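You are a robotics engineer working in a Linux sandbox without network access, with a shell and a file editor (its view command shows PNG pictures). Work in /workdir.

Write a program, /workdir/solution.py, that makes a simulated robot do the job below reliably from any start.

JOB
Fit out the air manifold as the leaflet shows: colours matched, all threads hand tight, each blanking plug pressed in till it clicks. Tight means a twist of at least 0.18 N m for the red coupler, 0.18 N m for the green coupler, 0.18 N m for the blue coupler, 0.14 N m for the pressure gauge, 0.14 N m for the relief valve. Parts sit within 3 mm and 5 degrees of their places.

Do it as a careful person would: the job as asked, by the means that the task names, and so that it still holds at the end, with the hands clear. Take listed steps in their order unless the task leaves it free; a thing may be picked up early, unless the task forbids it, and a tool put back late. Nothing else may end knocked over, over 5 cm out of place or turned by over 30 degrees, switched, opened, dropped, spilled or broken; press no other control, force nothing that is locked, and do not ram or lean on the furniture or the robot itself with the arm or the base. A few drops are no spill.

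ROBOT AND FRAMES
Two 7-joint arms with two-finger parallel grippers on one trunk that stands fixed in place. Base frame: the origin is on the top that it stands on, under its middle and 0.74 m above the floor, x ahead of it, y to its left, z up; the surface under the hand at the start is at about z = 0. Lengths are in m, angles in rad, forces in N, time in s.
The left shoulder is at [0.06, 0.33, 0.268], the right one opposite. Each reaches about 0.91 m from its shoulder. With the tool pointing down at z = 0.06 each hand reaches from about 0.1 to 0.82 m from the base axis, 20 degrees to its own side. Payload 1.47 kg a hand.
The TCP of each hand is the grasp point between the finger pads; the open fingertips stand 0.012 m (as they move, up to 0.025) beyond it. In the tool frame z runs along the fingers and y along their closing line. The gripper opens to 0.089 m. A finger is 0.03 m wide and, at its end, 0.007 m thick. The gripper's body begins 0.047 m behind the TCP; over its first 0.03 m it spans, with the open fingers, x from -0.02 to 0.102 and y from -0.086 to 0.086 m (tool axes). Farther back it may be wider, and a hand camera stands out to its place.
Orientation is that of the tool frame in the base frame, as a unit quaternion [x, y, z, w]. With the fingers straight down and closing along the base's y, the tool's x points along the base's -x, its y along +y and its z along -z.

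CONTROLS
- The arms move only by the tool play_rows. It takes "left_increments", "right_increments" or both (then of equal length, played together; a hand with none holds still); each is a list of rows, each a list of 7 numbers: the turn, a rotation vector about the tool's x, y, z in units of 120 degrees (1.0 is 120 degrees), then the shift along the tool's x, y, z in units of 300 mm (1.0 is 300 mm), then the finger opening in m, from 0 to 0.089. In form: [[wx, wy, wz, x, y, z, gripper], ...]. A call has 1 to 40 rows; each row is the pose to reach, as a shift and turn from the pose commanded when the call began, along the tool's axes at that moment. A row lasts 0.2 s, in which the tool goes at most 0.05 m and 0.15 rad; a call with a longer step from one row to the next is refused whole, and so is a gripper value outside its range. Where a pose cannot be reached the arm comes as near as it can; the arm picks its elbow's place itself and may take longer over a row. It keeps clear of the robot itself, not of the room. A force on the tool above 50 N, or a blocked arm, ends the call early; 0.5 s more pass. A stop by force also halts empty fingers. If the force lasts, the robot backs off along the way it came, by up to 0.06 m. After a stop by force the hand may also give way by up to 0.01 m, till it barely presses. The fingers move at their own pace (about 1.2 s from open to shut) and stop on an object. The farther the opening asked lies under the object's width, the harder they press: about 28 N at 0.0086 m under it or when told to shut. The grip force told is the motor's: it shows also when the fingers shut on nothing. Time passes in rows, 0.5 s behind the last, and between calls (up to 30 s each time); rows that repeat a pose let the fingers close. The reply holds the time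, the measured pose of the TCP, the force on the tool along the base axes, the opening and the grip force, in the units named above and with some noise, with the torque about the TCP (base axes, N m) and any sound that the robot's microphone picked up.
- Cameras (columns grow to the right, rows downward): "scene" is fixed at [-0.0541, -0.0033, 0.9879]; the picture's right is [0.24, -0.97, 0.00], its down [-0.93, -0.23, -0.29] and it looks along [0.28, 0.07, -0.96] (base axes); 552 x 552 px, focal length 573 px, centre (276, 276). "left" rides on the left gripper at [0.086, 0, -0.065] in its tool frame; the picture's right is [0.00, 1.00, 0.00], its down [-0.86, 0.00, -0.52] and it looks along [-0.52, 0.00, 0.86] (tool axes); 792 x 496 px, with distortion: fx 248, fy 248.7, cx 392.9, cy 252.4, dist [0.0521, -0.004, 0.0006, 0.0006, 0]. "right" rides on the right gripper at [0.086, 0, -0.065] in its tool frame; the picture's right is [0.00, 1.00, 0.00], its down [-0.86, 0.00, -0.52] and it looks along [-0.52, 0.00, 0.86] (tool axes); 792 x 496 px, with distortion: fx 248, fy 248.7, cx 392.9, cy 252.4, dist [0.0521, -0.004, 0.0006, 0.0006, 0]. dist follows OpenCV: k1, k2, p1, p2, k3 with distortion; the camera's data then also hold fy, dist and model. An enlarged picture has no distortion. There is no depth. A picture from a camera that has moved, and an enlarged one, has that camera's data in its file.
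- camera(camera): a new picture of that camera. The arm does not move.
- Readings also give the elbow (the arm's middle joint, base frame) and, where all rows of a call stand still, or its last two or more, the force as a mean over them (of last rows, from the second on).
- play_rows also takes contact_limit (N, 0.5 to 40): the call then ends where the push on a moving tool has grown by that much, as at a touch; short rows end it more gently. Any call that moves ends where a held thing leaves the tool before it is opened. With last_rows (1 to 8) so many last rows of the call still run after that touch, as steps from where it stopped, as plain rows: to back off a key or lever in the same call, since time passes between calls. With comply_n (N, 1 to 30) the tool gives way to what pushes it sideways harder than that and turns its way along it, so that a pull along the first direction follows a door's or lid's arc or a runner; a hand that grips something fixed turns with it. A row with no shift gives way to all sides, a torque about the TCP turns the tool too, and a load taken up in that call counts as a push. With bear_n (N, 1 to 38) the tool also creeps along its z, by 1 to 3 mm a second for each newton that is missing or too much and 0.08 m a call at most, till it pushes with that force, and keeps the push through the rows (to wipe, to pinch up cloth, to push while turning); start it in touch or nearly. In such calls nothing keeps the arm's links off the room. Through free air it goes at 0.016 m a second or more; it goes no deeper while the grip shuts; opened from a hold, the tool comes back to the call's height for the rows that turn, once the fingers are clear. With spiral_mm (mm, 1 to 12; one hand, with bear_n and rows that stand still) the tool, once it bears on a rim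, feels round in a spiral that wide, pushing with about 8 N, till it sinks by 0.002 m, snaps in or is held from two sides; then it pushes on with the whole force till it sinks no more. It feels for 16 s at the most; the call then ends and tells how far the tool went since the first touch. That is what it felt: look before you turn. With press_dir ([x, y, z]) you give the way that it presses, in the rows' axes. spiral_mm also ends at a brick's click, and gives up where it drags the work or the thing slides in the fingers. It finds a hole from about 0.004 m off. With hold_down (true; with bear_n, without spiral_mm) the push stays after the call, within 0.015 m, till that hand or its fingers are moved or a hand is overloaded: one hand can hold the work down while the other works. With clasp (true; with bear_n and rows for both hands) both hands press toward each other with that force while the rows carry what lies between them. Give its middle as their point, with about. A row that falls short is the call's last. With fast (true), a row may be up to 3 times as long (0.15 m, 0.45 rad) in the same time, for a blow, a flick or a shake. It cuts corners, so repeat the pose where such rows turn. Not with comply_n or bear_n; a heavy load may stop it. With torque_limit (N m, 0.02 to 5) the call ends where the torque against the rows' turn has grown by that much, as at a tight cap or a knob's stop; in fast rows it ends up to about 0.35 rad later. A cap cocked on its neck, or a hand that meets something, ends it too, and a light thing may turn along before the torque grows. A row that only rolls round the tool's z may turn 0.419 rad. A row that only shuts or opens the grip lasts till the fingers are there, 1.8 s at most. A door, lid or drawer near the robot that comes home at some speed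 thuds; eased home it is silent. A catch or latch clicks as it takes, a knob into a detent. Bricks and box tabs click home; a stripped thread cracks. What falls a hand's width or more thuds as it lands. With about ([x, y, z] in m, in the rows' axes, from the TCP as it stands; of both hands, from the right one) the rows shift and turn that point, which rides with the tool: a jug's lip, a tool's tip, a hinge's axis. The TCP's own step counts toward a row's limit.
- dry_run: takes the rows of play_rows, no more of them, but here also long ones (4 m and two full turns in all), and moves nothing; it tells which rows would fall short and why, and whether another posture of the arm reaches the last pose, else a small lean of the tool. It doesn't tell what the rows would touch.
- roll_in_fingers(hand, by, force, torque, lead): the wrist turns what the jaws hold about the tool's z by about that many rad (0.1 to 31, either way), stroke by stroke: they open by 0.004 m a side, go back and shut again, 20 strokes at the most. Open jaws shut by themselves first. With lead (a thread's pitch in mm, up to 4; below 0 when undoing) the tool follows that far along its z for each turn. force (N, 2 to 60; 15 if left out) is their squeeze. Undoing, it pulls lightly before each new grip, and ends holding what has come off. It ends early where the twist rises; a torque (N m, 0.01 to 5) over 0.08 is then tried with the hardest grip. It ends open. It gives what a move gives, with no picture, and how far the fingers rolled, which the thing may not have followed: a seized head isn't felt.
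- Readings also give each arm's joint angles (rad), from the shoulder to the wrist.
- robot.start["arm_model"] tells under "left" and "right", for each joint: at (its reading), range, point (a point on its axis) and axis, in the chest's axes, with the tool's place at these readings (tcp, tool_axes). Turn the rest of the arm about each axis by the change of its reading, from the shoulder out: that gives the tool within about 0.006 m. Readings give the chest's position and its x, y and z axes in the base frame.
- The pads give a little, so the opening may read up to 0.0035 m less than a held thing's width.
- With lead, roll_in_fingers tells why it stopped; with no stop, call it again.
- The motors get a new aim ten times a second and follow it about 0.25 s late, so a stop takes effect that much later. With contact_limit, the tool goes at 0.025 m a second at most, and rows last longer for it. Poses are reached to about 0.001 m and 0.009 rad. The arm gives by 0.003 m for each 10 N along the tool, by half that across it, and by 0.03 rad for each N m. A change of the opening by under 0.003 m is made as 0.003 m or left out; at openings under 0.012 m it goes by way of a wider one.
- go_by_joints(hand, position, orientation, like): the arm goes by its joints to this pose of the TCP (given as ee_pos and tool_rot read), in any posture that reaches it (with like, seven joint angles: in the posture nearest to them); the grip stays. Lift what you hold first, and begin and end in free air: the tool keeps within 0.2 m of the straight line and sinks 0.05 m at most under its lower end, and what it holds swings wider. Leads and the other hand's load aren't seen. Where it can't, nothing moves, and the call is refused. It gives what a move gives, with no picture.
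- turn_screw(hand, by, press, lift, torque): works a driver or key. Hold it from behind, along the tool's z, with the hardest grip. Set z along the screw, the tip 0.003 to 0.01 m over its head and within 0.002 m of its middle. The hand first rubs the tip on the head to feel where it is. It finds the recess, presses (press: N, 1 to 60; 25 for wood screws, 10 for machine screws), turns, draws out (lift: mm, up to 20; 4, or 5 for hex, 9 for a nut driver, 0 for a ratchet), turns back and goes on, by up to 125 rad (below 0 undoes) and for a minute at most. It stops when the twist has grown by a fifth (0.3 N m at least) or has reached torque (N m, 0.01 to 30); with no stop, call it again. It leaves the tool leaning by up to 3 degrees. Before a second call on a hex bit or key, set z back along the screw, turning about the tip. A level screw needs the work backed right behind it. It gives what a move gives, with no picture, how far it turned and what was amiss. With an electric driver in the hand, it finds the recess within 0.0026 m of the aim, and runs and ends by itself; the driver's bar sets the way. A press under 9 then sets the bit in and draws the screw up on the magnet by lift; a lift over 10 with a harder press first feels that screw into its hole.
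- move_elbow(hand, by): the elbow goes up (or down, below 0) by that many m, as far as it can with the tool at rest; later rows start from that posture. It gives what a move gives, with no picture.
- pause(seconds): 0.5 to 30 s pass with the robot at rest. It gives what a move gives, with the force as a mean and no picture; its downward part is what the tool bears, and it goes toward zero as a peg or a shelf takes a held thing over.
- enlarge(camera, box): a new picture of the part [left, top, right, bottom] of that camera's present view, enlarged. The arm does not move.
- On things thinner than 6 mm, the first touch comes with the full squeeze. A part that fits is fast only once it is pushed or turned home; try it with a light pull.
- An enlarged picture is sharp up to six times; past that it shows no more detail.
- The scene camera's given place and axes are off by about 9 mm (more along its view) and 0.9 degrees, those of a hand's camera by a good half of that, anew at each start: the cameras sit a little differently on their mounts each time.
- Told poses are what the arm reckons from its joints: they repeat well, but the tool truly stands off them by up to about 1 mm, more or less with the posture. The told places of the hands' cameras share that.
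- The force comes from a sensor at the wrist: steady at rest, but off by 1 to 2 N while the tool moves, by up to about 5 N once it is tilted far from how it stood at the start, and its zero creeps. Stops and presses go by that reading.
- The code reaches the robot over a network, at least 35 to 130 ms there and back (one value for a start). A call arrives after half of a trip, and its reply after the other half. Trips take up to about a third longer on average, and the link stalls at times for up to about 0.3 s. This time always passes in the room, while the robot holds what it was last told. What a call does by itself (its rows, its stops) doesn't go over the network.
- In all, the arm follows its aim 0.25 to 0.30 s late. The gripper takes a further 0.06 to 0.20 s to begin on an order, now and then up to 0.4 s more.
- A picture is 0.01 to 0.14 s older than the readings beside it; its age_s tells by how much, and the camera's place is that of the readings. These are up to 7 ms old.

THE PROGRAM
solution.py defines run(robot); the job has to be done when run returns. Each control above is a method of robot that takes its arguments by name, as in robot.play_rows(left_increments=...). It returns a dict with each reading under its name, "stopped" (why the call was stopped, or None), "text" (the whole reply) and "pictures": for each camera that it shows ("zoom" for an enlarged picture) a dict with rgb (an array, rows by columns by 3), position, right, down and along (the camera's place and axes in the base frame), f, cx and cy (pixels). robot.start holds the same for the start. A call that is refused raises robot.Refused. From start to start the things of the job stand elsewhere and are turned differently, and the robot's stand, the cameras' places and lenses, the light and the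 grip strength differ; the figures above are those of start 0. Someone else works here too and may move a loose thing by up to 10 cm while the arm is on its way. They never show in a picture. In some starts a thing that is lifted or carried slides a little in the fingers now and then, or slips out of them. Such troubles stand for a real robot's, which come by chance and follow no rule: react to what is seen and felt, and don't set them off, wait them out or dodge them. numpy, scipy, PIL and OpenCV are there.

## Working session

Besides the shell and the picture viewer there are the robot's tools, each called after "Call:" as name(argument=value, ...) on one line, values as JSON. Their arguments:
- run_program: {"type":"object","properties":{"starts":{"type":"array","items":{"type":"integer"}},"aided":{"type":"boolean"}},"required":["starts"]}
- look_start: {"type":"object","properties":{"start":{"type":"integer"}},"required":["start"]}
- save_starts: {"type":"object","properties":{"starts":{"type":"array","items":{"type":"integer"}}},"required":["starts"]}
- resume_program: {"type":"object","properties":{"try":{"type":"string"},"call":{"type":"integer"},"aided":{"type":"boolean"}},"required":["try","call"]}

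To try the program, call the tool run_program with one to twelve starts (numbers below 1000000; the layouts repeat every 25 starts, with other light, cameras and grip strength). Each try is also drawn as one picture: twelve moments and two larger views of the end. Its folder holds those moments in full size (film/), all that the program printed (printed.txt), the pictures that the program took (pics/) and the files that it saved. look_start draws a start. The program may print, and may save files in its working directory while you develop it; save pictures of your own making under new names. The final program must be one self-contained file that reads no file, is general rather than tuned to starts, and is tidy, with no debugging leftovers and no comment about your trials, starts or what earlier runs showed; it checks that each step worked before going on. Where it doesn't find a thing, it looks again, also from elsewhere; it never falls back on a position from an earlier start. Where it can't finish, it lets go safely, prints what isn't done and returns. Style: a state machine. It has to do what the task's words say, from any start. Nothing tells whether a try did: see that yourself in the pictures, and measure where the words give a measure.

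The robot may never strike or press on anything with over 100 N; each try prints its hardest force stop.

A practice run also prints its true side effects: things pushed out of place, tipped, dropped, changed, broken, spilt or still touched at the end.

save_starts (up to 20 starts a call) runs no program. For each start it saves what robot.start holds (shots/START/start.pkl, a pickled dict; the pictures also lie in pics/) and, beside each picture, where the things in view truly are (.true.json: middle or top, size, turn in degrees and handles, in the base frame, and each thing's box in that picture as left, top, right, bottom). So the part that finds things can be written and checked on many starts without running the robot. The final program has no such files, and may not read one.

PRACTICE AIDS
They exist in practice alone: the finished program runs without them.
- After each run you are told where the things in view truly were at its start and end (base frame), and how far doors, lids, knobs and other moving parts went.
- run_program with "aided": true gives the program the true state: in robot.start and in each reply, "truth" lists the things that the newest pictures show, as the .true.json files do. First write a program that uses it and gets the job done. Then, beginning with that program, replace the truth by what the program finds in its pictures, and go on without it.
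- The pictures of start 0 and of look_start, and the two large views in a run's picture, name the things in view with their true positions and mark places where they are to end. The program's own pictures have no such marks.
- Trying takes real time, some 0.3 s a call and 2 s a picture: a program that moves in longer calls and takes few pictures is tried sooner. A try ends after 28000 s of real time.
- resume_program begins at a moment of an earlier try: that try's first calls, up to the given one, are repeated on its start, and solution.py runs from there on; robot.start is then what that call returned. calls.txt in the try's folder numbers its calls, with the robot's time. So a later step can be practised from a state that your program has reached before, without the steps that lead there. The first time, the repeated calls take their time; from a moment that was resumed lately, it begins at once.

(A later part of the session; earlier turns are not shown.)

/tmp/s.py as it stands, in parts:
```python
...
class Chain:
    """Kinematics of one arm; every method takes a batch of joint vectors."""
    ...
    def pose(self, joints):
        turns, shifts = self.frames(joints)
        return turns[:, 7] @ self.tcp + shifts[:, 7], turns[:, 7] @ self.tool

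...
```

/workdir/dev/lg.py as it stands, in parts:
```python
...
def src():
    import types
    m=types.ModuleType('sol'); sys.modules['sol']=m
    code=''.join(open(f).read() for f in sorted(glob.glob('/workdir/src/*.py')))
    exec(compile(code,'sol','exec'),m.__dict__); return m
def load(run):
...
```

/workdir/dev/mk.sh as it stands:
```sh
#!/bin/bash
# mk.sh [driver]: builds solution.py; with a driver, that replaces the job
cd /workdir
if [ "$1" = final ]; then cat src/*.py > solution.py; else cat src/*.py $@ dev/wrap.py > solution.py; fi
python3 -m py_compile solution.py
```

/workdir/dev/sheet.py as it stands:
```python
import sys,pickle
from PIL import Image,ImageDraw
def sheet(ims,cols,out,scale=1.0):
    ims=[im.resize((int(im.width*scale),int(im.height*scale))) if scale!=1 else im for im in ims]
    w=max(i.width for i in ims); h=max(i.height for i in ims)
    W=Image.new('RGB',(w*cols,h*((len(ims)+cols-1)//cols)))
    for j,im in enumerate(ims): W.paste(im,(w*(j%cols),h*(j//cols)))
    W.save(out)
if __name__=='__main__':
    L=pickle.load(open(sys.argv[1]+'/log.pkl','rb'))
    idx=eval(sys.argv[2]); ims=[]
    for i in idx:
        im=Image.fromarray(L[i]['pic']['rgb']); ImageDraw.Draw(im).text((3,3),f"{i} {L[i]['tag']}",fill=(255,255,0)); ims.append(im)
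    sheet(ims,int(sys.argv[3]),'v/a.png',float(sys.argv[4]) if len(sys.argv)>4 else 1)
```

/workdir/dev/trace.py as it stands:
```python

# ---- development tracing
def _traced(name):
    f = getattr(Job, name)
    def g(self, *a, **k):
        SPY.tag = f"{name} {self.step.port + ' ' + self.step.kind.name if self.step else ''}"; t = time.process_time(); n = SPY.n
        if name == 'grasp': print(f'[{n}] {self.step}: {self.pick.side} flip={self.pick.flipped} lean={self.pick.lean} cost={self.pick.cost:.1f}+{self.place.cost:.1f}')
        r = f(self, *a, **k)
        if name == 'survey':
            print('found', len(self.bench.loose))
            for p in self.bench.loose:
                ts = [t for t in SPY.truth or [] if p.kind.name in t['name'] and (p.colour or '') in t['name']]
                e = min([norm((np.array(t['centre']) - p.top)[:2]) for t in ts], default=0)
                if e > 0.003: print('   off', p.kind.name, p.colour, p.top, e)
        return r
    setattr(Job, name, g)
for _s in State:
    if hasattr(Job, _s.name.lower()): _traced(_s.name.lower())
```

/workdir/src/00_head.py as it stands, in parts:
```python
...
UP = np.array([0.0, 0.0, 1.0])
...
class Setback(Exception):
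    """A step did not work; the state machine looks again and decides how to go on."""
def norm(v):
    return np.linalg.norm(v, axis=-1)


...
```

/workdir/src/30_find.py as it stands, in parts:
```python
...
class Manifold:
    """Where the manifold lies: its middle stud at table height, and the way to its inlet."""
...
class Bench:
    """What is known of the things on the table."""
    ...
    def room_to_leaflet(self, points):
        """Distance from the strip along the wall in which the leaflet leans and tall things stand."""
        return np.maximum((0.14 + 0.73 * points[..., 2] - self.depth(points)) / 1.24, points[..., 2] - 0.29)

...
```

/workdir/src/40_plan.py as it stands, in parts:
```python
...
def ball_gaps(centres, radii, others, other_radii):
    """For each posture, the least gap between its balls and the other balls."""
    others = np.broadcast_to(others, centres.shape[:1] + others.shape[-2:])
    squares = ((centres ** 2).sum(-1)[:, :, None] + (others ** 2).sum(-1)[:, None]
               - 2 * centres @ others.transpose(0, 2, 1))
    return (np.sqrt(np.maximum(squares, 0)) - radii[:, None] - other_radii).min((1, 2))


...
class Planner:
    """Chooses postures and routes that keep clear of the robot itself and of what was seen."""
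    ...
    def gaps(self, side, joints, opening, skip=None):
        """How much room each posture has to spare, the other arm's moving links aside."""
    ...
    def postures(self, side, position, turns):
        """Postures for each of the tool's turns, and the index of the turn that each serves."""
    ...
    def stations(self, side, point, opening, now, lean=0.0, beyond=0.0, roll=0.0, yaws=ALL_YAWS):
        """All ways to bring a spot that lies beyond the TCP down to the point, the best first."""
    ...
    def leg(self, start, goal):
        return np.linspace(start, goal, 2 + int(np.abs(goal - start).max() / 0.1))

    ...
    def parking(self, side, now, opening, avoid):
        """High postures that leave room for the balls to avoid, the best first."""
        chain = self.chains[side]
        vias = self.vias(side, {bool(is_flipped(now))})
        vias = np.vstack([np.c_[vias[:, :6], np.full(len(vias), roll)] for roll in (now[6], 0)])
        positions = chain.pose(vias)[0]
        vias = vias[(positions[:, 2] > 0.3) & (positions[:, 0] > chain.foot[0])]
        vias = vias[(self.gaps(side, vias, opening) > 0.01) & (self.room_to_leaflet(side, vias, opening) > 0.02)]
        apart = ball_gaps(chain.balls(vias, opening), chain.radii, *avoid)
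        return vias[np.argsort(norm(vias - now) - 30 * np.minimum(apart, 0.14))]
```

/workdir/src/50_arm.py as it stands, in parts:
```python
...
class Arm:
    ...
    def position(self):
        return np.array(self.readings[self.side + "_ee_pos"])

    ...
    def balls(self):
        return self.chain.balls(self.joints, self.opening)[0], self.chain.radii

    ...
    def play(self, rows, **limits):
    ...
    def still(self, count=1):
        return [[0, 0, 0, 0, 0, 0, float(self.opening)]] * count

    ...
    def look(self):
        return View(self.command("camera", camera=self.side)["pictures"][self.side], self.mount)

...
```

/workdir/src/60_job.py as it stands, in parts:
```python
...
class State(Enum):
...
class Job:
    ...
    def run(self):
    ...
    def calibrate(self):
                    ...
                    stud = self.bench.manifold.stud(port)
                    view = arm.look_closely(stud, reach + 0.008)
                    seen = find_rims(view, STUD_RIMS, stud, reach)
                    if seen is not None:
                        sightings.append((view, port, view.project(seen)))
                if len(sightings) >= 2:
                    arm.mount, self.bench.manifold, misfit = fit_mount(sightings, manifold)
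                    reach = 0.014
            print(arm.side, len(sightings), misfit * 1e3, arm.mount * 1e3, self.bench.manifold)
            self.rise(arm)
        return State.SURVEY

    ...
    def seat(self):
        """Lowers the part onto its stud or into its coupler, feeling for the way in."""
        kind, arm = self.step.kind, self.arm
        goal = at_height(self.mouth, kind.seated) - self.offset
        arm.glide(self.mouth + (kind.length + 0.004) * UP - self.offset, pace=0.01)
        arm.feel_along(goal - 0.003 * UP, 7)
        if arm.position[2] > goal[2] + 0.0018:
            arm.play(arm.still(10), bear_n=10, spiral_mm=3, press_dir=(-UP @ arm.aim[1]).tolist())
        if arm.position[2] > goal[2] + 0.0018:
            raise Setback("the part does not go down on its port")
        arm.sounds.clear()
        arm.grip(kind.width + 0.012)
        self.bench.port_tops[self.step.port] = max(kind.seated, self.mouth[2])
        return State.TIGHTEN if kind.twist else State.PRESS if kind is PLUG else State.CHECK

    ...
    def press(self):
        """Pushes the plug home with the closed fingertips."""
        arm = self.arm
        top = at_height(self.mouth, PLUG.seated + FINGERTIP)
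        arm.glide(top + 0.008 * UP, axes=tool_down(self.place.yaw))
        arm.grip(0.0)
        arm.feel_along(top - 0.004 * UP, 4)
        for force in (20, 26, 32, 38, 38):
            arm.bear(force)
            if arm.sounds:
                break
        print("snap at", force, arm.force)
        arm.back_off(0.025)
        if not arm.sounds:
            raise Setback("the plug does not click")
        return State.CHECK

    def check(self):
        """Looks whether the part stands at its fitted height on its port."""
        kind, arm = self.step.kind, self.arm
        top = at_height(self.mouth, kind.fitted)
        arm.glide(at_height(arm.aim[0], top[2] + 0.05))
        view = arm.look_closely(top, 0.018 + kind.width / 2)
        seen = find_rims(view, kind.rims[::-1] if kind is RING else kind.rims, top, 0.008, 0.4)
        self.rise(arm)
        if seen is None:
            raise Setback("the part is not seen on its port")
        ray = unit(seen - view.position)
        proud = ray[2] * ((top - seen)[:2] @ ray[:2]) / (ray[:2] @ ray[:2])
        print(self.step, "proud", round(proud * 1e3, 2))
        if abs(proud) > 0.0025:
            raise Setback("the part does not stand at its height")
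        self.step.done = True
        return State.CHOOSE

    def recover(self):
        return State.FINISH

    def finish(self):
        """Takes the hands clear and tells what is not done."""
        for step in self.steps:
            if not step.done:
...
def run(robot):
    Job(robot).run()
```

View /workdir/v/a.png

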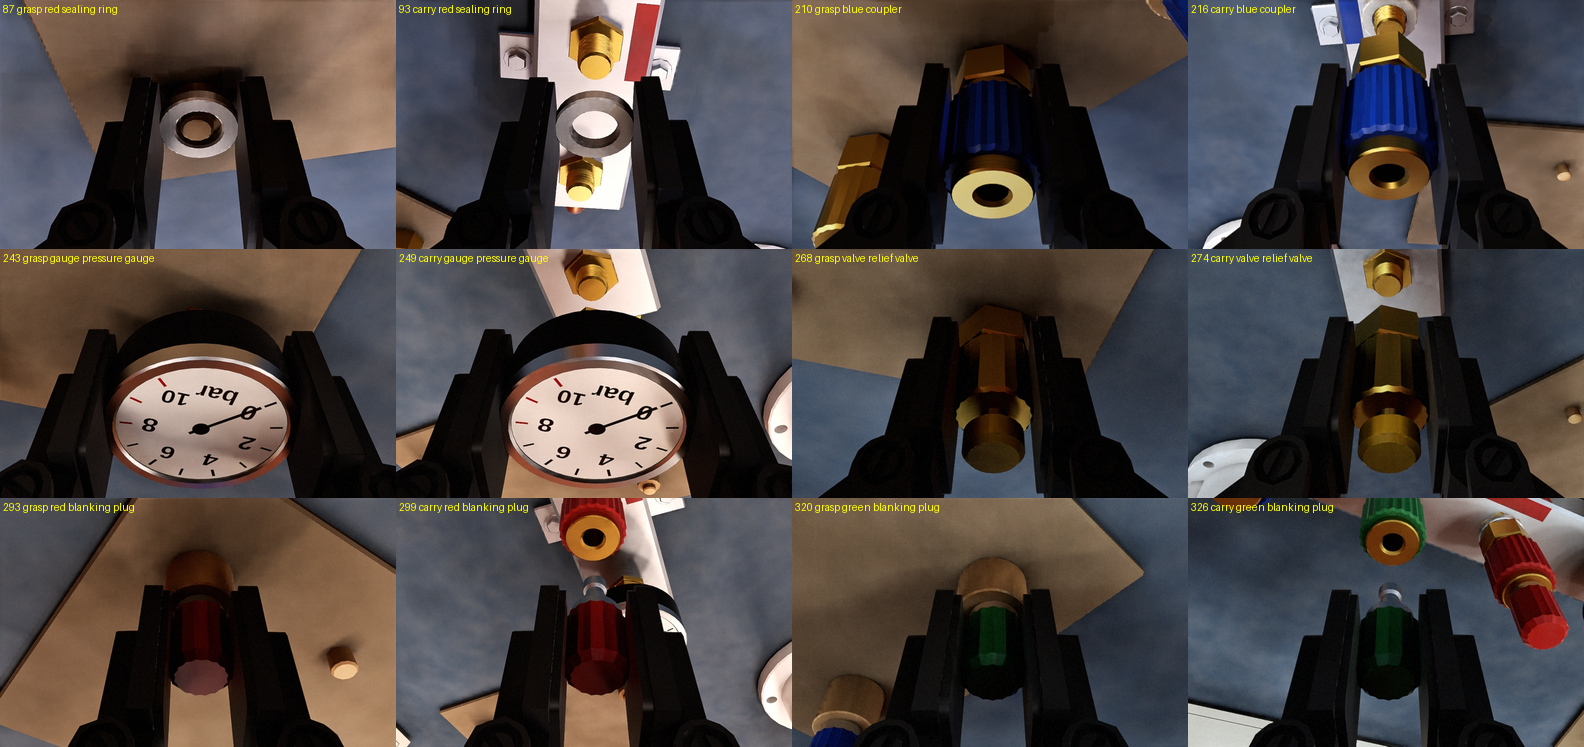

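```bash
cd /workdir/dev && python3 calls.py 022_start10 249-260; cat > st.py <<'E'
from lg import *
S=src()
np.set_printoptions(precision=3,suppress=True,linewidth=200)
def state(run,n=None):
    log=load(run); k=int(run.split('start')[1])%25
    start=pickle.load(open(f'/workdir/shots/{k}/start.pkl','rb'))
    rd=dict(start)
    for e in log:
        if n is not None and e['n']>n: break
        rd.update({k:v for k,v in e.get('reply',{}).items() if k.startswith(('left','right','truth'))})
    return start,rd,log
def layout(k):
    """manifold and parts of a layout, from dev/lay.pkl"""
    return pickle.load(open('/workdir/dev/lay.pkl','rb'))[k]
E
python3 - <<'E'
from st import *
print(layout(10))
start,rd,log=state('022_start10')
ch={s:S.Chain(start,s) for s in S.SIDES}; b=S.Bench(); b.manifold=S.Manifold(np.array([.1955,.0206,0]),np.array([0,1.,0]))
P=S.Planner(ch,b)
L=np.array(rd['left_joint angles']);R=np.array(rd['right_joint angles']); print(L,R,rd['left_ee_pos'],rd['right_ee_pos'])
st=P.stations('left',np.array([.218,-.298,.053]),.042,L,0,-.01)[0]; print(st.postures[0],st.yaw)
ob=ch['right'].balls(R,.04)[0],ch['right'].radii
for j in P.leg(L,st.postures[0]): print(S.ball_gaps(ch['left'].balls(j,.042),ch['left'].radii,*ob),P.gaps('left',j[None],.042),P.room_to_leaflet('left',j,.042),ch['left'].pose(j)[0])
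E
cat t3.py | head -40
```

```text
250 check gauge  l play_r  6r [  0.    0.1 -61. ] -> [194.5 155.7 195. ] F [0.  0.3 0.8] w 61.6 t 661.7 
251 grasp valve  r go_by_   -> [ 359.7 -336.5  319.9] F [-0.7  0.2 -0.3] w 39.2 t 663.9 
252 grasp valve  l play_r  1r [0 0 0] -> [194.5 155.7 194.8] F [0.  0.4 1.1] w 41.6 t 665.1 
253 grasp valve  r go_by_   -> [ 360.  -335.7  319.8] F [-0.7  0.   0.1] w 39.2 t 666.1 
254 grasp valve  r go_by_   -> [ 360.  -335.7  319.8] F [-0.5  0.   0. ] w 39.2 t 667.3 
{'studs': array([[ 0.183,  0.144,  0.04 ],
       [ 0.182,  0.072,  0.04 ],
       [ 0.182,  0.009,  0.04 ],
       [ 0.181, -0.053,  0.04 ],
       [ 0.18 , -0.126,  0.04 ]]), 'parts': [('sealing ring', array([0.29 , 0.342, 0.015])), ('sealing ring', array([0.268, 0.265, 0.015])), ('sealing ring', array([ 0.222, -0.218,  0.015])), ('red coupler', array([0.331, 0.246, 0.028])), ('red blanking plug', array([0.395, 0.228, 0.027])), ('green coupler', array([ 0.288, -0.222,  0.028])), ('green blanking plug', array([ 0.354, -0.225,  0.027])), ('blue coupler', array([ 0.284, -0.302,  0.028])), ('blue blanking plug', array([ 0.35 , -0.305,  0.027])), ('pressure gauge', array([0.397, 0.312, 0.024])), ('relief valve', array([ 0.218, -0.298,  0.029]))]}
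[ 0.89  -0.934  0.019  2.85   0.019  1.225  0.077] [-0.033 -0.611  0.01   2.321  0.007  1.435  1.408] [0.1945, 0.1556, 0.1948] [0.36, -0.3357, 0.3198]
[ 1.318  0.662  0.     1.203 -0.     1.277  0.062] -1.2566370614359186
[0.318] [0.071] [0.153] [[0.195 0.155 0.195]]
[0.3] [0.088] [0.153] [[0.203 0.135 0.214]]
[0.282] [0.104] [0.153] [[0.211 0.113 0.231]]
[0.264] [0.117] [0.153] [[0.219 0.089 0.246]]
[0.246] [0.13] [0.153] [[0.227 0.063 0.259]]
[0.228] [0.143] [0.153] [[0.234 0.037 0.269]]
[0.209] [0.155] [0.153] [[0.24  0.009 0.277]]
[0.181] [0.167] [0.153] [[ 0.245 -0.02   0.282]]
[0.152] [0.177] [0.153] [[ 0.25  -0.049  0.284]]
[0.124] [0.182] [0.153] [[ 0.253 -0.079  0.284]]
[0.098] [0.16] [0.153] [[ 0.254 -0.108  0.282]]
[0.077] [0.138] [0.153] [[ 0.255 -0.138  0.276]]
[0.063] [0.115] [0.153] [[ 0.253 -0.167  0.268]]
[0.044] [0.093] [0.153] [[ 0.25  -0.196  0.258]]
[0.033] [0.071] [0.153] [[ 0.245 -0.223  0.246]]
[0.035] [0.051] [0.153] [[ 0.239 -0.25   0.231]]
[0.042] [0.034] [0.153] [[ 0.231 -0.274  0.214]]
[0.044] [0.021] [0.153] [[ 0.222 -0.297  0.195]]
from lg import *
import time,cv2
S=src(); np.set_printoptions(precision=4,suppress=True,linewidth=200)
log=load('013_start0'); truth=log[2]['reply']['truth']
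mount={'left':np.array([-4.3,-3.5,-2,3.77,-1.58,-5.8])*1e-3,'right':np.array([4.8,-1.3,-4,1.3,-1.3,7.7])*1e-3}
ims=[]
for e in log:
    if e['tag'].startswith('part ') and haspic(e):
        v=S.View(pic(e),mount[e['kw']['camera']]); name=e['tag'][5:]
        t=min([t for t in truth if t['name']==name],key=lambda t:np.linalg.norm(v.project(t['centre'])-v.centre*0-v.size/2))
        near=S.at_height(t['centre'],t['foot_top_z'][1]); out=[]
        for r in np.arange(0.003,0.027,0.0002):
            sc,g=S.rim_scores(v,[(r,0,1)],near,0.02,0.0002); k=np.unravel_index(sc.argmax(),sc.shape); out.append((sc[k],r,g[k]))
        pk=[out[i] for i in range(1,len(out)-1) if out[i][0]>max(out[i-1][0],out[i+1][0],0.55)]
        print(name,near,[(round(float(s),2),round(r*1e3,1),((c-near)[:2]*1e3).round(1).tolist()) for s,r,c in pk])
        c=max(out,key=lambda o:o[0])[2]
        ims.append(Image.fromarray(v.sample(S.level_grid(c,0.028,0.00014))))
sheet(ims,4,'/workdir/v/a.png')
```

```bash
cd /workdir && python3 - <<'E'
p='src/60_job.py'; s=open(p).read()
s=s.replace('''            print(arm.side, len(sightings), misfit * 1e3, arm.mount * 1e3, self.bench.manifold)
''','''            self.calibration = len(sightings), misfit
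''')
s=s.replace('''        print("snap at", force, arm.force)
''','')
s=s.replace('''        print(self.step, "proud", round(proud * 1e3, 2))
''','')
s=s.replace('''            arm.play(arm.still(10), bear_n=10, spiral_mm=3, press_dir=(-UP @ arm.aim[1]).tolist())
        if arm.position[2] > goal[2] + 0.0018:
            raise Setback("the part does not go down on its port")''','''            reply = arm.play(arm.still(10), bear_n=10, spiral_mm=5, press_dir=(-UP @ arm.aim[1]).tolist())
            if arm.position[2] > goal[2] + (0.006 if "sank" in reply["text"] else 0.0018):
                raise Setback("the part does not go down on its port")''')
s=s.replace('''    def recover(self):
        return State.FINISH''','''    def recover(self):
        if self.arm:
            self.robot.pause(seconds=2)
            self.arm.look()
            self.robot.camera(camera="scene")
        return State.FINISH''')
open(p,'w').write(s)
p='src/40_plan.py'; s=open(p).read()
s=s.replace('''        apart = ball_gaps(chain.balls(vias, opening), chain.radii, *avoid)
''','''        outer = chain.links >= 3
        apart = ball_gaps(chain.balls(vias, opening)[:, outer], chain.radii[outer], *avoid)
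''')
open(p,'w').write(s)
p='dev/trace.py'; s=open(p).read()
s=s.replace("if name == 'grasp': print(","if name == 'grasp' and (self.pick.flipped or self.pick.lean): print(")
s=s.replace("print('found', len(self.bench.loose))","if len(self.bench.loose) != 11: print('found', len(self.bench.loose))")
open(p,'w').write(s)
E
cat > dev/ev.py <<'E'
"""events from the truth in a log: slides, drops, moves"""
from lg import *
from scipy.spatial.transform import Rotation as R
np.set_printoptions(precision=0,suppress=True,linewidth=250)
def events(run):
    log=load(run); st={}; last={}; rel0=None; out=[]
    for e in log:
        r=e.get('reply')
        if not r: continue
        st.update({k:v for k,v in r.items() if k.startswith(('left','right'))})
        kw=e['kw']; side=kw.get('hand') or kw.get('camera') or ('left' if 'left_increments' in kw else 'right')
        if r.get('stopped') and 'force on the tool changed' not in r['stopped'] and 'sank' not in r['stopped'] and 'twist' not in r['stopped']: out.append(f"{e['n']} {e['tag']} STOP {r['stopped'][:100]}")
        for l in r['text'].split('\n'):
            if l.startswith('heard') and 'snap' not in l: out.append(f"{e['n']} {e['tag']} {l}")
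        if side=='scene' or side+'_ee_pos' not in st: continue
        p=np.array(st[side+'_ee_pos']); A=R.from_quat(st[side+'_tool_rot']).as_matrix()
        T=r.get('truth',[])
        near=[t for t in T if np.linalg.norm(np.array(t['centre'])-p)<0.045 and 'board' not in t['name'] and 'manifold' not in t['name']]
        near.sort(key=lambda t:np.linalg.norm(np.array(t['centre'])-p))
        held=near[0] if near and abs(st[side+'_grip_width']-near[0]['size'][0])<0.004 and e['tag'].startswith(('grasp','carry')) else None
        if held:
            rel=(np.array(held['centre'])-p)@A*1e3
            if rel0 is None: rel0=rel; t0=held['tilt']
            elif np.linalg.norm(rel-rel0)>1.8 or abs(held['tilt']-t0)>2: out.append(f"{e['n']} {e['tag']} SLIDE {rel-rel0} tilt {held['tilt']}"); rel0=rel; t0=held['tilt']
        elif not e['tag'].startswith('carry'): rel0=None
        for t in T:
            c=np.array(t['centre'])
            if c[2]>0.04 and 'board' not in t['name'] and 'leaflet' not in t['name'] and 'can' not in t['name'] or t is held: continue
            olds=last.setdefault(t['name'],[])
            if not any(np.linalg.norm(c-o)<0.004 for o in olds):
                if e['n']>45 and (len(olds)>={'sealing ring':3,'parts board':2}.get(t['name'],1)): out.append(f"{e['n']} {e['tag']} NEW PLACE {t['name']} {c*1e3} tilt {t['tilt']} hand {p*1e3}")
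                olds.append(c)
    return out
if __name__=='__main__':
    for run in sorted(glob.glob('/workdir/runs/'+sys.argv[1]+'*')):
        for l in events(run)[:int(sys.argv[2]) if len(sys.argv)>2 else 12]: print(run.split('start')[1],'|',l)
E
dev/mk.sh dev/trace.py && cd dev && python3 ev.py 022
```

```text
13 | 147 carry blue sealing ring SLIDE [ 0.  0. -3.] tilt 0
13 | 225 grasp blue coupler SLIDE [ 0. -1.  3.] tilt 0
17 | 148 carry blue sealing ring SLIDE [ 0. -0.  0.] tilt 5
17 | 149 carry blue sealing ring SLIDE [1. 0. 0.] tilt 0
18 | 115 carry green sealing ring SLIDE [-1. -0. -3.] tilt 0
18 | 212 grasp blue coupler SLIDE [-0.  0.  3.] tilt 0
18 | 213 carry blue coupler SLIDE [ 4.  0. -1.] tilt 0
```

Call:
run_program(starts=[1,2,5,6,7,8,9,11,12,23], aided=true)

```text
start 1: the program ran to its end; ended at 27 s after 29 calls; force stops 0; side effects: none; picture: runs/023_start1/film.png
truly, at the start (base frame, m): sealing ring middle [0.118, 0.026, 0.015], turned -40.0 degrees; sealing ring middle [0.18, -0.025, 0.015], turned -40.0 degrees; sealing ring middle [0.424, -0.502, 0.015], turned -23.0 degrees; red coupler middle [0.222, 0.026, 0.028], turned -40.0 degrees; red blanking plug middle [0.264, 0.077, 0.027], turned -40.0 degrees; green coupler middle [0.449, -0.441, 0.028], turned -23.0 degrees; green blanking plug middle [0.474, -0.38, 0.027], turned -23.0 degrees; blue coupler middle [0.523, -0.472, 0.028], turned -23.0 degrees; blue blanking plug middle [0.548, -0.411, 0.027], turned -23.0 degrees; pressure gauge middle [0.187, 0.113, 0.024], turned -40.0 degrees; relief valve middle [0.497, -0.533, 0.029], turned -23.0 degrees; leaflet middle [0.555, -0.043, 0.133], turned -50.0 degrees; parts board middle [0.486, -0.456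, 0.011], turned -23.0 degrees; parts board middle [0.191, 0.051, 0.011], turned -40.0 degrees
truly, at the end (base frame, m): sealing ring middle [0.118, 0.026, 0.015], turned -40.0 degrees; sealing ring middle [0.18, -0.025, 0.015], turned -40.0 degrees; sealing ring middle [0.424, -0.502, 0.015], turned -23.0 degrees; red coupler middle [0.222, 0.026, 0.028], turned -40.0 degrees; red blanking plug middle [0.264, 0.077, 0.027], turned -40.0 degrees; green coupler middle [0.449, -0.441, 0.028], turned -23.0 degrees; green blanking plug middle [0.474, -0.38, 0.027], turned -23.0 degrees; blue coupler middle [0.523, -0.472, 0.028], turned -23.0 degrees; blue blanking plug middle [0.548, -0.411, 0.027], turned -23.0 degrees; pressure gauge middle [0.187, 0.113, 0.024], turned -40.0 degrees; relief valve middle [0.497, -0.533, 0.029], turned -23.0 degrees; parts board middle [0.191, 0.051, 0.011], turned -40.0 degrees; parts board middle [0.486, -0.456, 0.011], turned -23.0 degrees; leaflet middle [0.555, -0.043, 0.133], turned -50.0 degrees
calibrate: no free way for the right arm
not done: sealing ring on the red port
not done: sealing ring on the green port
not done: sealing ring on the blue port
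not done: coupler on the red port
not done: coupler on the green port
not done: coupler on the blue port
not done: pressure gauge on the gauge port
not done: relief valve on the valve port
not done: blanking plug on the red port
not done: blanking plug on the green port
not done: blanking plug on the blue port

start 2: the program ran to its end; ended at 116 s after 116 calls; force stops 0; side effects: air seal is still touched; picture: runs/023_start2/film.png
truly, at the start (base frame, m): sealing ring middle [0.118, 0.568, 0.015], turned -87.0 degrees; sealing ring middle [0.123, 0.488, 0.015], turned -87.0 degrees; red coupler middle [0.188, 0.492, 0.028], turned -87.0 degrees; red blanking plug middle [0.254, 0.496, 0.027], turned -87.0 degrees; green coupler middle [0.231, -0.08, 0.028], turned -89.0 degrees; green blanking plug middle [0.297, -0.078, 0.027], turned -89.0 degrees; blue coupler middle [0.233, -0.16, 0.028], turned -89.0 degrees; blue blanking plug middle [0.299, -0.158, 0.027], turned -89.0 degrees; pressure gauge middle [0.228, 0.577, 0.024], turned -87.0 degrees; relief valve middle [0.167, -0.161, 0.029], turned -89.0 degrees; leaflet middle [0.47, 0.261, 0.133], turned -81.0 degrees; parts board middle [0.186, 0.532, 0.011], turned -87.0 degrees; parts board middle [0.232, -0.12, 0.011], turned -89.0 degrees
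truly, at the end (base frame, m): sealing ring middle [0.118, 0.568, 0.015], turned -87.0 degrees; sealing ring middle [0.123, 0.488, 0.015], turned -87.0 degrees; sealing ring middle [0.214, 0.203, 0.212], turned -51.0 degrees; red coupler middle [0.188, 0.492, 0.028], turned -87.0 degrees; red blanking plug middle [0.254, 0.496, 0.027], turned -87.0 degrees; green coupler middle [0.231, -0.08, 0.028], turned -89.0 degrees; green blanking plug middle [0.297, -0.078, 0.027], turned -89.0 degrees; blue coupler middle [0.233, -0.16, 0.028], turned -89.0 degrees; blue blanking plug middle [0.299, -0.158, 0.027], turned -89.0 degrees; pressure gauge middle [0.228, 0.577, 0.024], turned -87.0 degrees; relief valve middle [0.167, -0.161, 0.029], turned -89.0 degrees; leaflet middle [0.47, 0.261, 0.133], turned -81.0 degrees; parts board middle [0.186, 0.532, 0.011], turned -87.0 degrees; parts board middle [0.232, -0.12, 0.011], turned -89.0 degrees; can of leak finder middle [0.605, 0.72, 0.103], turned -90.0 degrees
   off sealing ring None [ 0.1641 -0.0812  0.017 ] 0.5706473693508166
sealing ring on the red port: go_by_joints was refused: it found no way there; nothing moved
not done: sealing ring on the red port
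not done: sealing ring on the green port
not done: sealing ring on the blue port
not done: coupler on the red port
not done: coupler on the green port
not done: coupler on the blue port
not done: pressure gauge on the gauge port
not done: relief valve on the valve port
not done: blanking plug on the red port
not done: blanking plug on the green port
not done: blanking plug on the blue port

start 5: the program ran to its end; ended at 433 s after 214 calls; force stops 0; side effects: none; picture: runs/023_start5/film.png
truly, at the start (base frame, m): sealing ring middle [0.261, 0.453, 0.015], turned -66.0 degrees; sealing ring middle [0.294, 0.38, 0.015], turned -66.0 degrees; sealing ring middle [0.128, -0.049, 0.015], turned -106.0 degrees; red coupler middle [0.354, 0.408, 0.028], turned -66.0 degrees; red blanking plug middle [0.414, 0.435, 0.027], turned -66.0 degrees; green coupler middle [0.192, -0.066, 0.028], turned -106.0 degrees; green blanking plug middle [0.255, -0.084, 0.026], turned -106.0 degrees; blue coupler middle [0.17, -0.143, 0.028], turned -106.0 degrees; blue blanking plug middle [0.234, -0.161, 0.026], turned -106.0 degrees; pressure gauge middle [0.362, 0.501, 0.024], turned -66.0 degrees; relief valve middle [0.107, -0.126, 0.029], turned -106.0 degrees; leaflet middle [0.506, 0.037, 0.133], turned -105.0 degrees; parts board middle [0.338, 0.444, 0.011], turned -66.0 degrees
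truly, at the end (base frame, m): sealing ring middle [0.195, 0.058, 0.048], turned -138.0 degrees; sealing ring middle [0.195, 0.12, 0.048], turned -53.0 degrees; sealing ring middle [0.195, 0.181, 0.048], turned -33.0 degrees; red coupler middle [0.195, 0.182, 0.073], turned 164.0 degrees; red blanking plug middle [0.414, 0.435, 0.027], turned -66.0 degrees; green coupler middle [0.195, 0.12, 0.073], turned -111.0 degrees; green blanking plug middle [0.255, -0.084, 0.026], turned -106.0 degrees; blue coupler middle [0.17, -0.143, 0.028], turned -106.0 degrees; blue blanking plug middle [0.234, -0.161, 0.026], turned -106.0 degrees; pressure gauge middle [0.362, 0.501, 0.024], turned -66.0 degrees; relief valve middle [0.107, -0.126, 0.029], turned -106.0 degrees; parts board middle [0.181, -0.105, 0.011], turned -106.0 degrees; leaflet middle [0.506, 0.037, 0.133], turned -105.0 degrees
coupler on the blue port: go_by_joints was refused: it found no way there; nothing moved
not done: coupler on the blue port
not done: pressure gauge on the gauge port
not done: relief valve on the valve port
not done: blanking plug on the red port
not done: blanking plug on the green port
not done: blanking plug on the blue port

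start 6: the program ran to its end; ended at 90 s after 98 calls; force stops 0; side effects: none; picture: runs/023_start6/film.png
truly, at the start (base frame, m): sealing ring middle [0.173, 0.308, 0.015], turned -100.0 degrees; sealing ring middle [0.16, 0.229, 0.015], turned -100.0 degrees; sealing ring middle [0.27, -0.287, 0.015], turned -100.0 degrees; red coupler middle [0.225, 0.218, 0.028], turned -100.0 degrees; red blanking plug middle [0.29, 0.206, 0.027], turned -100.0 degrees; green coupler middle [0.335, -0.299, 0.028], turned -100.0 degrees; green blanking plug middle [0.4, -0.311, 0.027], turned -100.0 degrees; blue coupler middle [0.321, -0.378, 0.028], turned -100.0 degrees; blue blanking plug middle [0.386, -0.39, 0.027], turned -100.0 degrees; pressure gauge middle [0.283, 0.291, 0.024], turned -100.0 degrees; relief valve middle [0.256, -0.366, 0.029], turned -100.0 degrees; leaflet middle [0.57, -0.128, 0.133], turned -89.0 degrees; parts board middle [0.328, -0.339, 0.011], turned -100.0 degrees; parts board middle [0.232, 0.257, 0.011], turned -100.0 degrees
truly, at the end (base frame, m): sealing ring middle [0.173, 0.308, 0.015], turned -100.0 degrees; sealing ring middle [0.16, 0.229, 0.015], turned -100.0 degrees; sealing ring middle [0.27, -0.287, 0.015], turned -100.0 degrees; red coupler middle [0.225, 0.218, 0.028], turned -100.0 degrees; red blanking plug middle [0.29, 0.206, 0.027], turned -100.0 degrees; green coupler middle [0.335, -0.299, 0.028], turned -100.0 degrees; green blanking plug middle [0.4, -0.311, 0.027], turned -100.0 degrees; blue coupler middle [0.321, -0.378, 0.028], turned -100.0 degrees; blue blanking plug middle [0.386, -0.39, 0.027], turned -100.0 degrees; pressure gauge middle [0.283, 0.291, 0.024], turned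 -100.0 degrees; relief valve middle [0.256, -0.366, 0.029], turned -100.0 degrees; parts board middle [0.232, 0.257, 0.011], turned -100.0 degrees; can of leak finder middle [0.605, 0.42, 0.103], turned -90.0 degrees
sealing ring on the red port: go_by_joints was refused: it found no way there; nothing moved
not done: sealing ring on the red port
not done: sealing ring on the green port
not done: sealing ring on the blue port
not done: coupler on the red port
not done: coupler on the green port
not done: coupler on the blue port
not done: pressure gauge on the gauge port
not done: relief valve on the valve port
not done: blanking plug on the red port
not done: blanking plug on the green port
not done: blanking plug on the blue port

start 7: the program ran to its end; ended at 321 s after 196 calls; force stops 0; side effects: none; picture: runs/023_start7/film.png
truly, at the start (base frame, m): sealing ring middle [0.148, 0.221, 0.015], turned -115.0 degrees; sealing ring middle [0.115, 0.148, 0.015], turned -115.0 degrees; sealing ring middle [0.286, -0.418, 0.015], turned -87.0 degrees; red coupler middle [0.175, 0.121, 0.028], turned -115.0 degrees; red blanking plug middle [0.235, 0.093, 0.027], turned -115.0 degrees; green coupler middle [0.352, -0.415, 0.028], turned -87.0 degrees; green blanking plug middle [0.418, -0.411, 0.027], turned -87.0 degrees; blue coupler middle [0.356, -0.495, 0.028], turned -87.0 degrees; blue blanking plug middle [0.422, -0.491, 0.027], turned -87.0 degrees; pressure gauge middle [0.25, 0.176, 0.024], turned -115.0 degrees; relief valve middle [0.29, -0.498, 0.029], turned -87.0 degrees; leaflet middle [0.562, -0.103, 0.133], turned -97.0 degrees; parts board middle [0.354, -0.455, 0.011], turned -87.0 degrees; parts board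 middle [0.191, 0.157, 0.011], turned -115.0 degrees
truly, at the end (base frame, m): sealing ring middle [0.195, -0.242, 0.048], turned -16.0 degrees; sealing ring middle [0.195, -0.18, 0.048], turned -15.0 degrees; red coupler middle [0.195, -0.118, 0.073], turned -155.0 degrees; red blanking plug middle [0.235, 0.093, 0.027], turned -115.0 degrees; green coupler middle [0.363, -0.457, 0.019], turned -170.0 degrees; green blanking plug middle [0.418, -0.411, 0.027], turned -87.0 degrees; blue coupler middle [0.356, -0.495, 0.028], turned -87.0 degrees; blue blanking plug middle [0.422, -0.491, 0.027], turned -87.0 degrees; pressure gauge middle [0.25, 0.176, 0.024], turned -115.0 degrees; relief valve middle [0.29, -0.498, 0.029], turned -87.0 degrees; parts board middle [0.354, -0.455, 0.011], turned -87.0 degrees; can of leak finder middle [0.605, 0.32, 0.103], turned -90.0 degrees; leaflet middle [0.562, -0.103, 0.133], turned -97.0 degrees; can of chain lube middle [0.595, 0.56, 0.103], turned -90.0 degrees
[107] sealing ring on the green port: right flip=True lean=0.0 cost=6.6+7.0
[133] sealing ring on the blue port: right flip=False lean=-0.24 cost=6.6+7.5
coupler on the green port: the right hand was stopped: stopped in row 7 (right hand): the held thing left the tool; the commanded pose is now the measured one
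not done: coupler on the green port
not done: coupler on the blue port
not done: pressure gauge on the gauge port
not done: relief valve on the valve port
not done: blanking plug on the red port
not done: blanking plug on the green port
not done: blanking plug on the blue port

start 8: the program ran to its end; ended at 122 s after 116 calls; force stops 0; side effects: none; picture: runs/023_start8/film.png
truly, at the start (base frame, m): sealing ring middle [0.251, 0.364, 0.015], turned -114.0 degrees; sealing ring middle [0.219, 0.291, 0.015], turned -114.0 degrees; sealing ring middle [0.181, -0.234, 0.015], turned -84.0 degrees; red coupler middle [0.279, 0.264, 0.028], turned -114.0 degrees; red blanking plug middle [0.34, 0.237, 0.027], turned -114.0 degrees; green coupler middle [0.247, -0.227, 0.028], turned -84.0 degrees; green blanking plug middle [0.313, -0.221, 0.027], turned -84.0 degrees; blue coupler middle [0.255, -0.307, 0.028], turned -84.0 degrees; blue blanking plug middle [0.321, -0.3, 0.027], turned -84.0 degrees; pressure gauge middle [0.354, 0.321, 0.024], turned -114.0 degrees; relief valve middle [0.189, -0.313, 0.029], turned -84.0 degrees; leaflet middle [0.581, 0.032, 0.133], turned -90.0 degrees; parts board middle [0.251, -0.267, 0.011], turned -84.0 degrees; parts board middle [0.295, 0.3, 0.011], turned -114.0 degrees
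truly, at the end (base frame, m): sealing ring middle [0.251, 0.364, 0.015], turned -114.0 degrees; sealing ring middle [0.219, 0.291, 0.015], turned -114.0 degrees; sealing ring middle [0.195, 0.083, 0.048], turned -132.0 degrees; red coupler middle [0.279, 0.264, 0.028], turned -114.0 degrees; red blanking plug middle [0.34, 0.237, 0.027], turned -114.0 degrees; green coupler middle [0.247, -0.227, 0.028], turned -84.0 degrees; green blanking plug middle [0.313, -0.221, 0.027], turned -84.0 degrees; blue coupler middle [0.255, -0.307, 0.028], turned -84.0 degrees; blue blanking plug middle [0.321, -0.3, 0.027], turned -84.0 degrees; pressure gauge middle [0.354, 0.321, 0.024], turned -114.0 degrees; relief valve middle [0.189, -0.313, 0.029], turned -84.0 degrees; parts board middle [0.295, 0.3, 0.011], turned -114.0 degrees; can of leak finder middle [0.605, 0.52, 0.103], turned -90.0 degrees; leaflet middle [0.581, 0.032, 0.133], turned -90.0 degrees
sealing ring on the green port: go_by_joints was refused: it found no way there; nothing moved
not done: sealing ring on the green port
not done: sealing ring on the blue port
not done: coupler on the red port
not done: coupler on the green port
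not done: coupler on the blue port
not done: pressure gauge on the gauge port
not done: relief valve on the valve port
not done: blanking plug on the red port
not done: blanking plug on the green port
not done: blanking plug on the blue port

start 9: the program ran to its end; ended at 466 s after 224 calls; force stops 0; side effects: none; picture: runs/023_start9/film.png
truly, at the start (base frame, m): sealing ring middle [0.213, 0.465, 0.015], turned -114.0 degrees; sealing ring middle [0.181, 0.391, 0.015], turned -114.0 degrees; sealing ring middle [0.129, -0.075, 0.015], turned -104.0 degrees; red coupler middle [0.241, 0.365, 0.028], turned -114.0 degrees; red blanking plug middle [0.302, 0.339, 0.027], turned -114.0 degrees; green coupler middle [0.193, -0.091, 0.028], turned -104.0 degrees; green blanking plug middle [0.257, -0.107, 0.027], turned -104.0 degrees; blue coupler middle [0.174, -0.168, 0.028], turned -104.0 degrees; blue blanking plug middle [0.238, -0.185, 0.027], turned -104.0 degrees; pressure gauge middle [0.315, 0.422, 0.024], turned -114.0 degrees; relief valve middle [0.11, -0.152, 0.029], turned -104.0 degrees; leaflet middle [0.56, 0.107, 0.133], turned -93.0 degrees; parts board middle [0.257, 0.402, 0.011], turned -114.0 degrees; parts board middle [0.184, -0.13, 0.011], turned -104.0 degrees
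truly, at the end (base frame, m): sealing ring middle [0.195, 0.12, 0.048], turned -162.0 degrees; sealing ring middle [0.195, 0.058, 0.048], turned -53.0 degrees; sealing ring middle [0.195, 0.182, 0.048], turned -22.0 degrees; red coupler middle [0.195, 0.182, 0.073], turned -135.0 degrees; red blanking plug middle [0.302, 0.339, 0.027], turned -114.0 degrees; green coupler middle [0.195, 0.12, 0.073], turned -63.0 degrees; green blanking plug middle [0.257, -0.107, 0.027], turned -104.0 degrees; blue coupler middle [0.174, -0.168, 0.028], turned -104.0 degrees; blue blanking plug middle [0.238, -0.184, 0.027], turned -104.0 degrees; pressure gauge middle [0.315, 0.422, 0.024], turned -114.0 degrees; relief valve middle [0.11, -0.152, 0.029], turned -104.0 degrees; parts board middle [0.184, -0.13, 0.011], turned -104.0 degrees
   off pressure gauge None [0.3208 0.4218 0.043 ] 0.005835048622825944
[107] sealing ring on the green port: left flip=True lean=0.0 cost=6.5+7.5
[133] sealing ring on the blue port: left flip=True lean=-0.13 cost=5.2+6.6
[156] coupler on the red port: left flip=True lean=0.0 cost=3.4+3.3
coupler on the blue port: go_by_joints was refused: it found no way there; nothing moved
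not done: coupler on the blue port
not done: pressure gauge on the gauge port
not done: relief valve on the valve port
not done: blanking plug on the red port
not done: blanking plug on the green port
not done: blanking plug on the blue port

start 11: the program ran to its end; ended at 919 s after 345 calls; force stops 0; side effects: none; picture: runs/023_start11/film.png
truly, at the start (base frame, m): sealing ring middle [0.19, 0.379, 0.015], turned -60.0 degrees; sealing ring middle [0.23, 0.309, 0.015], turned -60.0 degrees; sealing ring middle [0.197, -0.215, 0.015], turned -87.0 degrees; red coupler middle [0.287, 0.342, 0.028], turned -60.0 degrees; red blanking plug middle [0.344, 0.375, 0.027], turned -60.0 degrees; green coupler middle [0.263, -0.212, 0.028], turned -87.0 degrees; green blanking plug middle [0.329, -0.208, 0.027], turned -87.0 degrees; blue coupler middle [0.267, -0.291, 0.028], turned -87.0 degrees; blue blanking plug middle [0.333, -0.288, 0.027], turned -87.0 degrees; pressure gauge middle [0.286, 0.436, 0.024], turned -60.0 degrees; relief valve middle [0.201, -0.295, 0.029], turned -87.0 degrees; leaflet middle [0.517, 0.077, 0.133], turned -89.0 degrees; parts board middle [0.265, -0.251, 0.011], turned -87.0 degrees; parts board middle [0.267, 0.377, 0.011], turned -60.0 degrees
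truly, at the end (base frame, m): sealing ring middle [0.195, -0.042, 0.048], turned 69.0 degrees; sealing ring middle [0.195, 0.02, 0.048], turned -37.0 degrees; sealing ring middle [0.195, 0.082, 0.048], turned -135.0 degrees; red coupler middle [0.195, 0.082, 0.073], turned -104.0 degrees; red blanking plug middle [0.195, 0.082, 0.101], turned -154.0 degrees; green coupler middle [0.195, 0.02, 0.073], turned -58.0 degrees; green blanking plug middle [0.195, 0.02, 0.101], turned -51.0 degrees; blue coupler middle [0.195, -0.042, 0.073], turned -122.0 degrees; blue blanking plug middle [0.333, -0.288, 0.027], turned -87.0 degrees; pressure gauge middle [0.195, 0.155, 0.065], turned -126.0 degrees; relief valve middle [0.195, -0.105, 0.07], turned -60.0 degrees; leaflet middle [0.517, 0.077, 0.133], turned -89.0 degrees; parts board middle [0.265, -0.251, 0.011], turned -87.0 degrees; parts board middle [0.267, 0.377, 0.011], turned -60.0 degrees; can of leak finder middle [0.605, 0.52, 0.103], turned -90.0 degrees
[128] sealing ring on the blue port: right flip=False lean=-0.24 cost=4.5+3.3
blanking plug on the green port: the part is not seen on its port
not done: blanking plug on the green port
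not done: blanking plug on the blue port

start 12: the program ran to its end; ended at 84 s after 87 calls; force stops 0; side effects: none; picture: runs/023_start12/film.png
truly, at the start (base frame, m): sealing ring middle [0.211, 0.376, 0.015], turned -109.0 degrees; sealing ring middle [0.185, 0.301, 0.015], turned -109.0 degrees; sealing ring middle [0.177, -0.24, 0.015], turned -90.0 degrees; red coupler middle [0.247, 0.279, 0.028], turned -109.0 degrees; red blanking plug middle [0.31, 0.258, 0.027], turned -109.0 degrees; green coupler middle [0.243, -0.24, 0.028], turned -90.0 degrees; green blanking plug middle [0.309, -0.239, 0.027], turned -90.0 degrees; blue coupler middle [0.244, -0.32, 0.028], turned -90.0 degrees; blue blanking plug middle [0.31, -0.319, 0.027], turned -90.0 degrees; pressure gauge middle [0.317, 0.342, 0.024], turned -109.0 degrees; relief valve middle [0.178, -0.32, 0.029], turned -90.0 degrees; leaflet middle [0.549, 0.109, 0.133], turned -80.0 degrees; parts board middle [0.244, -0.28, 0.011], turned -90.0 degrees; parts board middle [0.26, 0.317, 0.011], turned -109.0 degrees
truly, at the end (base frame, m): sealing ring middle [0.211, 0.376, 0.015], turned -109.0 degrees; sealing ring middle [0.185, 0.301, 0.015], turned -109.0 degrees; sealing ring middle [0.177, -0.24, 0.015], turned -90.0 degrees; red coupler middle [0.247, 0.279, 0.028], turned -109.0 degrees; red blanking plug middle [0.31, 0.258, 0.027], turned -109.0 degrees; green coupler middle [0.243, -0.24, 0.028], turned -90.0 degrees; green blanking plug middle [0.309, -0.239, 0.027], turned -90.0 degrees; blue coupler middle [0.244, -0.32, 0.028], turned -90.0 degrees; blue blanking plug middle [0.31, -0.319, 0.027], turned -90.0 degrees; relief valve middle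 [0.178, -0.32, 0.029], turned -90.0 degrees; parts board middle [0.244, -0.28, 0.011], turned -90.0 degrees
sealing ring on the red port: the left hand does not reach its goal
not done: sealing ring on the red port
not done: sealing ring on the green port
not done: sealing ring on the blue port
not done: coupler on the red port
not done: coupler on the green port
not done: coupler on the blue port
not done: pressure gauge on the gauge port
not done: relief valve on the valve port
not done: blanking plug on the red port
not done: blanking plug on the green port
not done: blanking plug on the blue port

start 23: the program ran to its end; ended at 641 s after 262 calls; force stops 0; side effects: none; picture: runs/023_start23/film.png
truly, at the start (base frame, m): sealing ring middle [0.271, 0.377, 0.015], turned -121.0 degrees; sealing ring middle [0.23, 0.308, 0.015], turned -121.0 degrees; sealing ring middle [0.256, -0.211, 0.015], turned -122.0 degrees; red coupler middle [0.286, 0.274, 0.028], turned -121.0 degrees; red blanking plug middle [0.343, 0.24, 0.027], turned -121.0 degrees; green coupler middle [0.312, -0.247, 0.028], turned -122.0 degrees; green blanking plug middle [0.368, -0.282, 0.027], turned -122.0 degrees; blue coupler middle [0.269, -0.314, 0.028], turned -122.0 degrees; blue blanking plug middle [0.325, -0.35, 0.027], turned -122.0 degrees; pressure gauge middle [0.367, 0.321, 0.024], turned -121.0 degrees; relief valve middle [0.214, -0.279, 0.029], turned -122.0 degrees; leaflet middle [0.566, 0.041, 0.133], turned -89.0 degrees; parts board middle [0.307, 0.308, 0.011], turned -121.0 degrees; parts board middle [0.291, -0.281, 0.011], turned -122.0 degrees
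truly, at the end (base frame, m): sealing ring middle [0.195, -0.042, 0.048], turned -171.0 degrees; red coupler middle [0.195, 0.082, 0.073], turned -140.0 degrees; red blanking plug middle [0.343, 0.24, 0.027], turned -121.0 degrees; green coupler middle [0.195, 0.02, 0.073], turned 176.0 degrees; green blanking plug middle [0.368, -0.282, 0.027], turned -122.0 degrees; blue coupler middle [0.195, -0.042, 0.073], turned -132.0 degrees; blue blanking plug middle [0.325, -0.35, 0.027], turned -122.0 degrees; pressure gauge middle [0.195, 0.155, 0.065], turned -176.0 degrees; relief valve middle [0.214, -0.279, 0.029], turned -122.0 degrees; parts board middle [0.291, -0.281, 0.011], turned -122.0 degrees; leaflet middle [0.566, 0.041, 0.133], turned -89.0 degrees
relief valve on the valve port: go_by_joints was refused: it found no way there; nothing moved
not done: relief valve on the valve port
not done: blanking plug on the red port
not done: blanking plug on the green port
not done: blanking plug on the blue port
```

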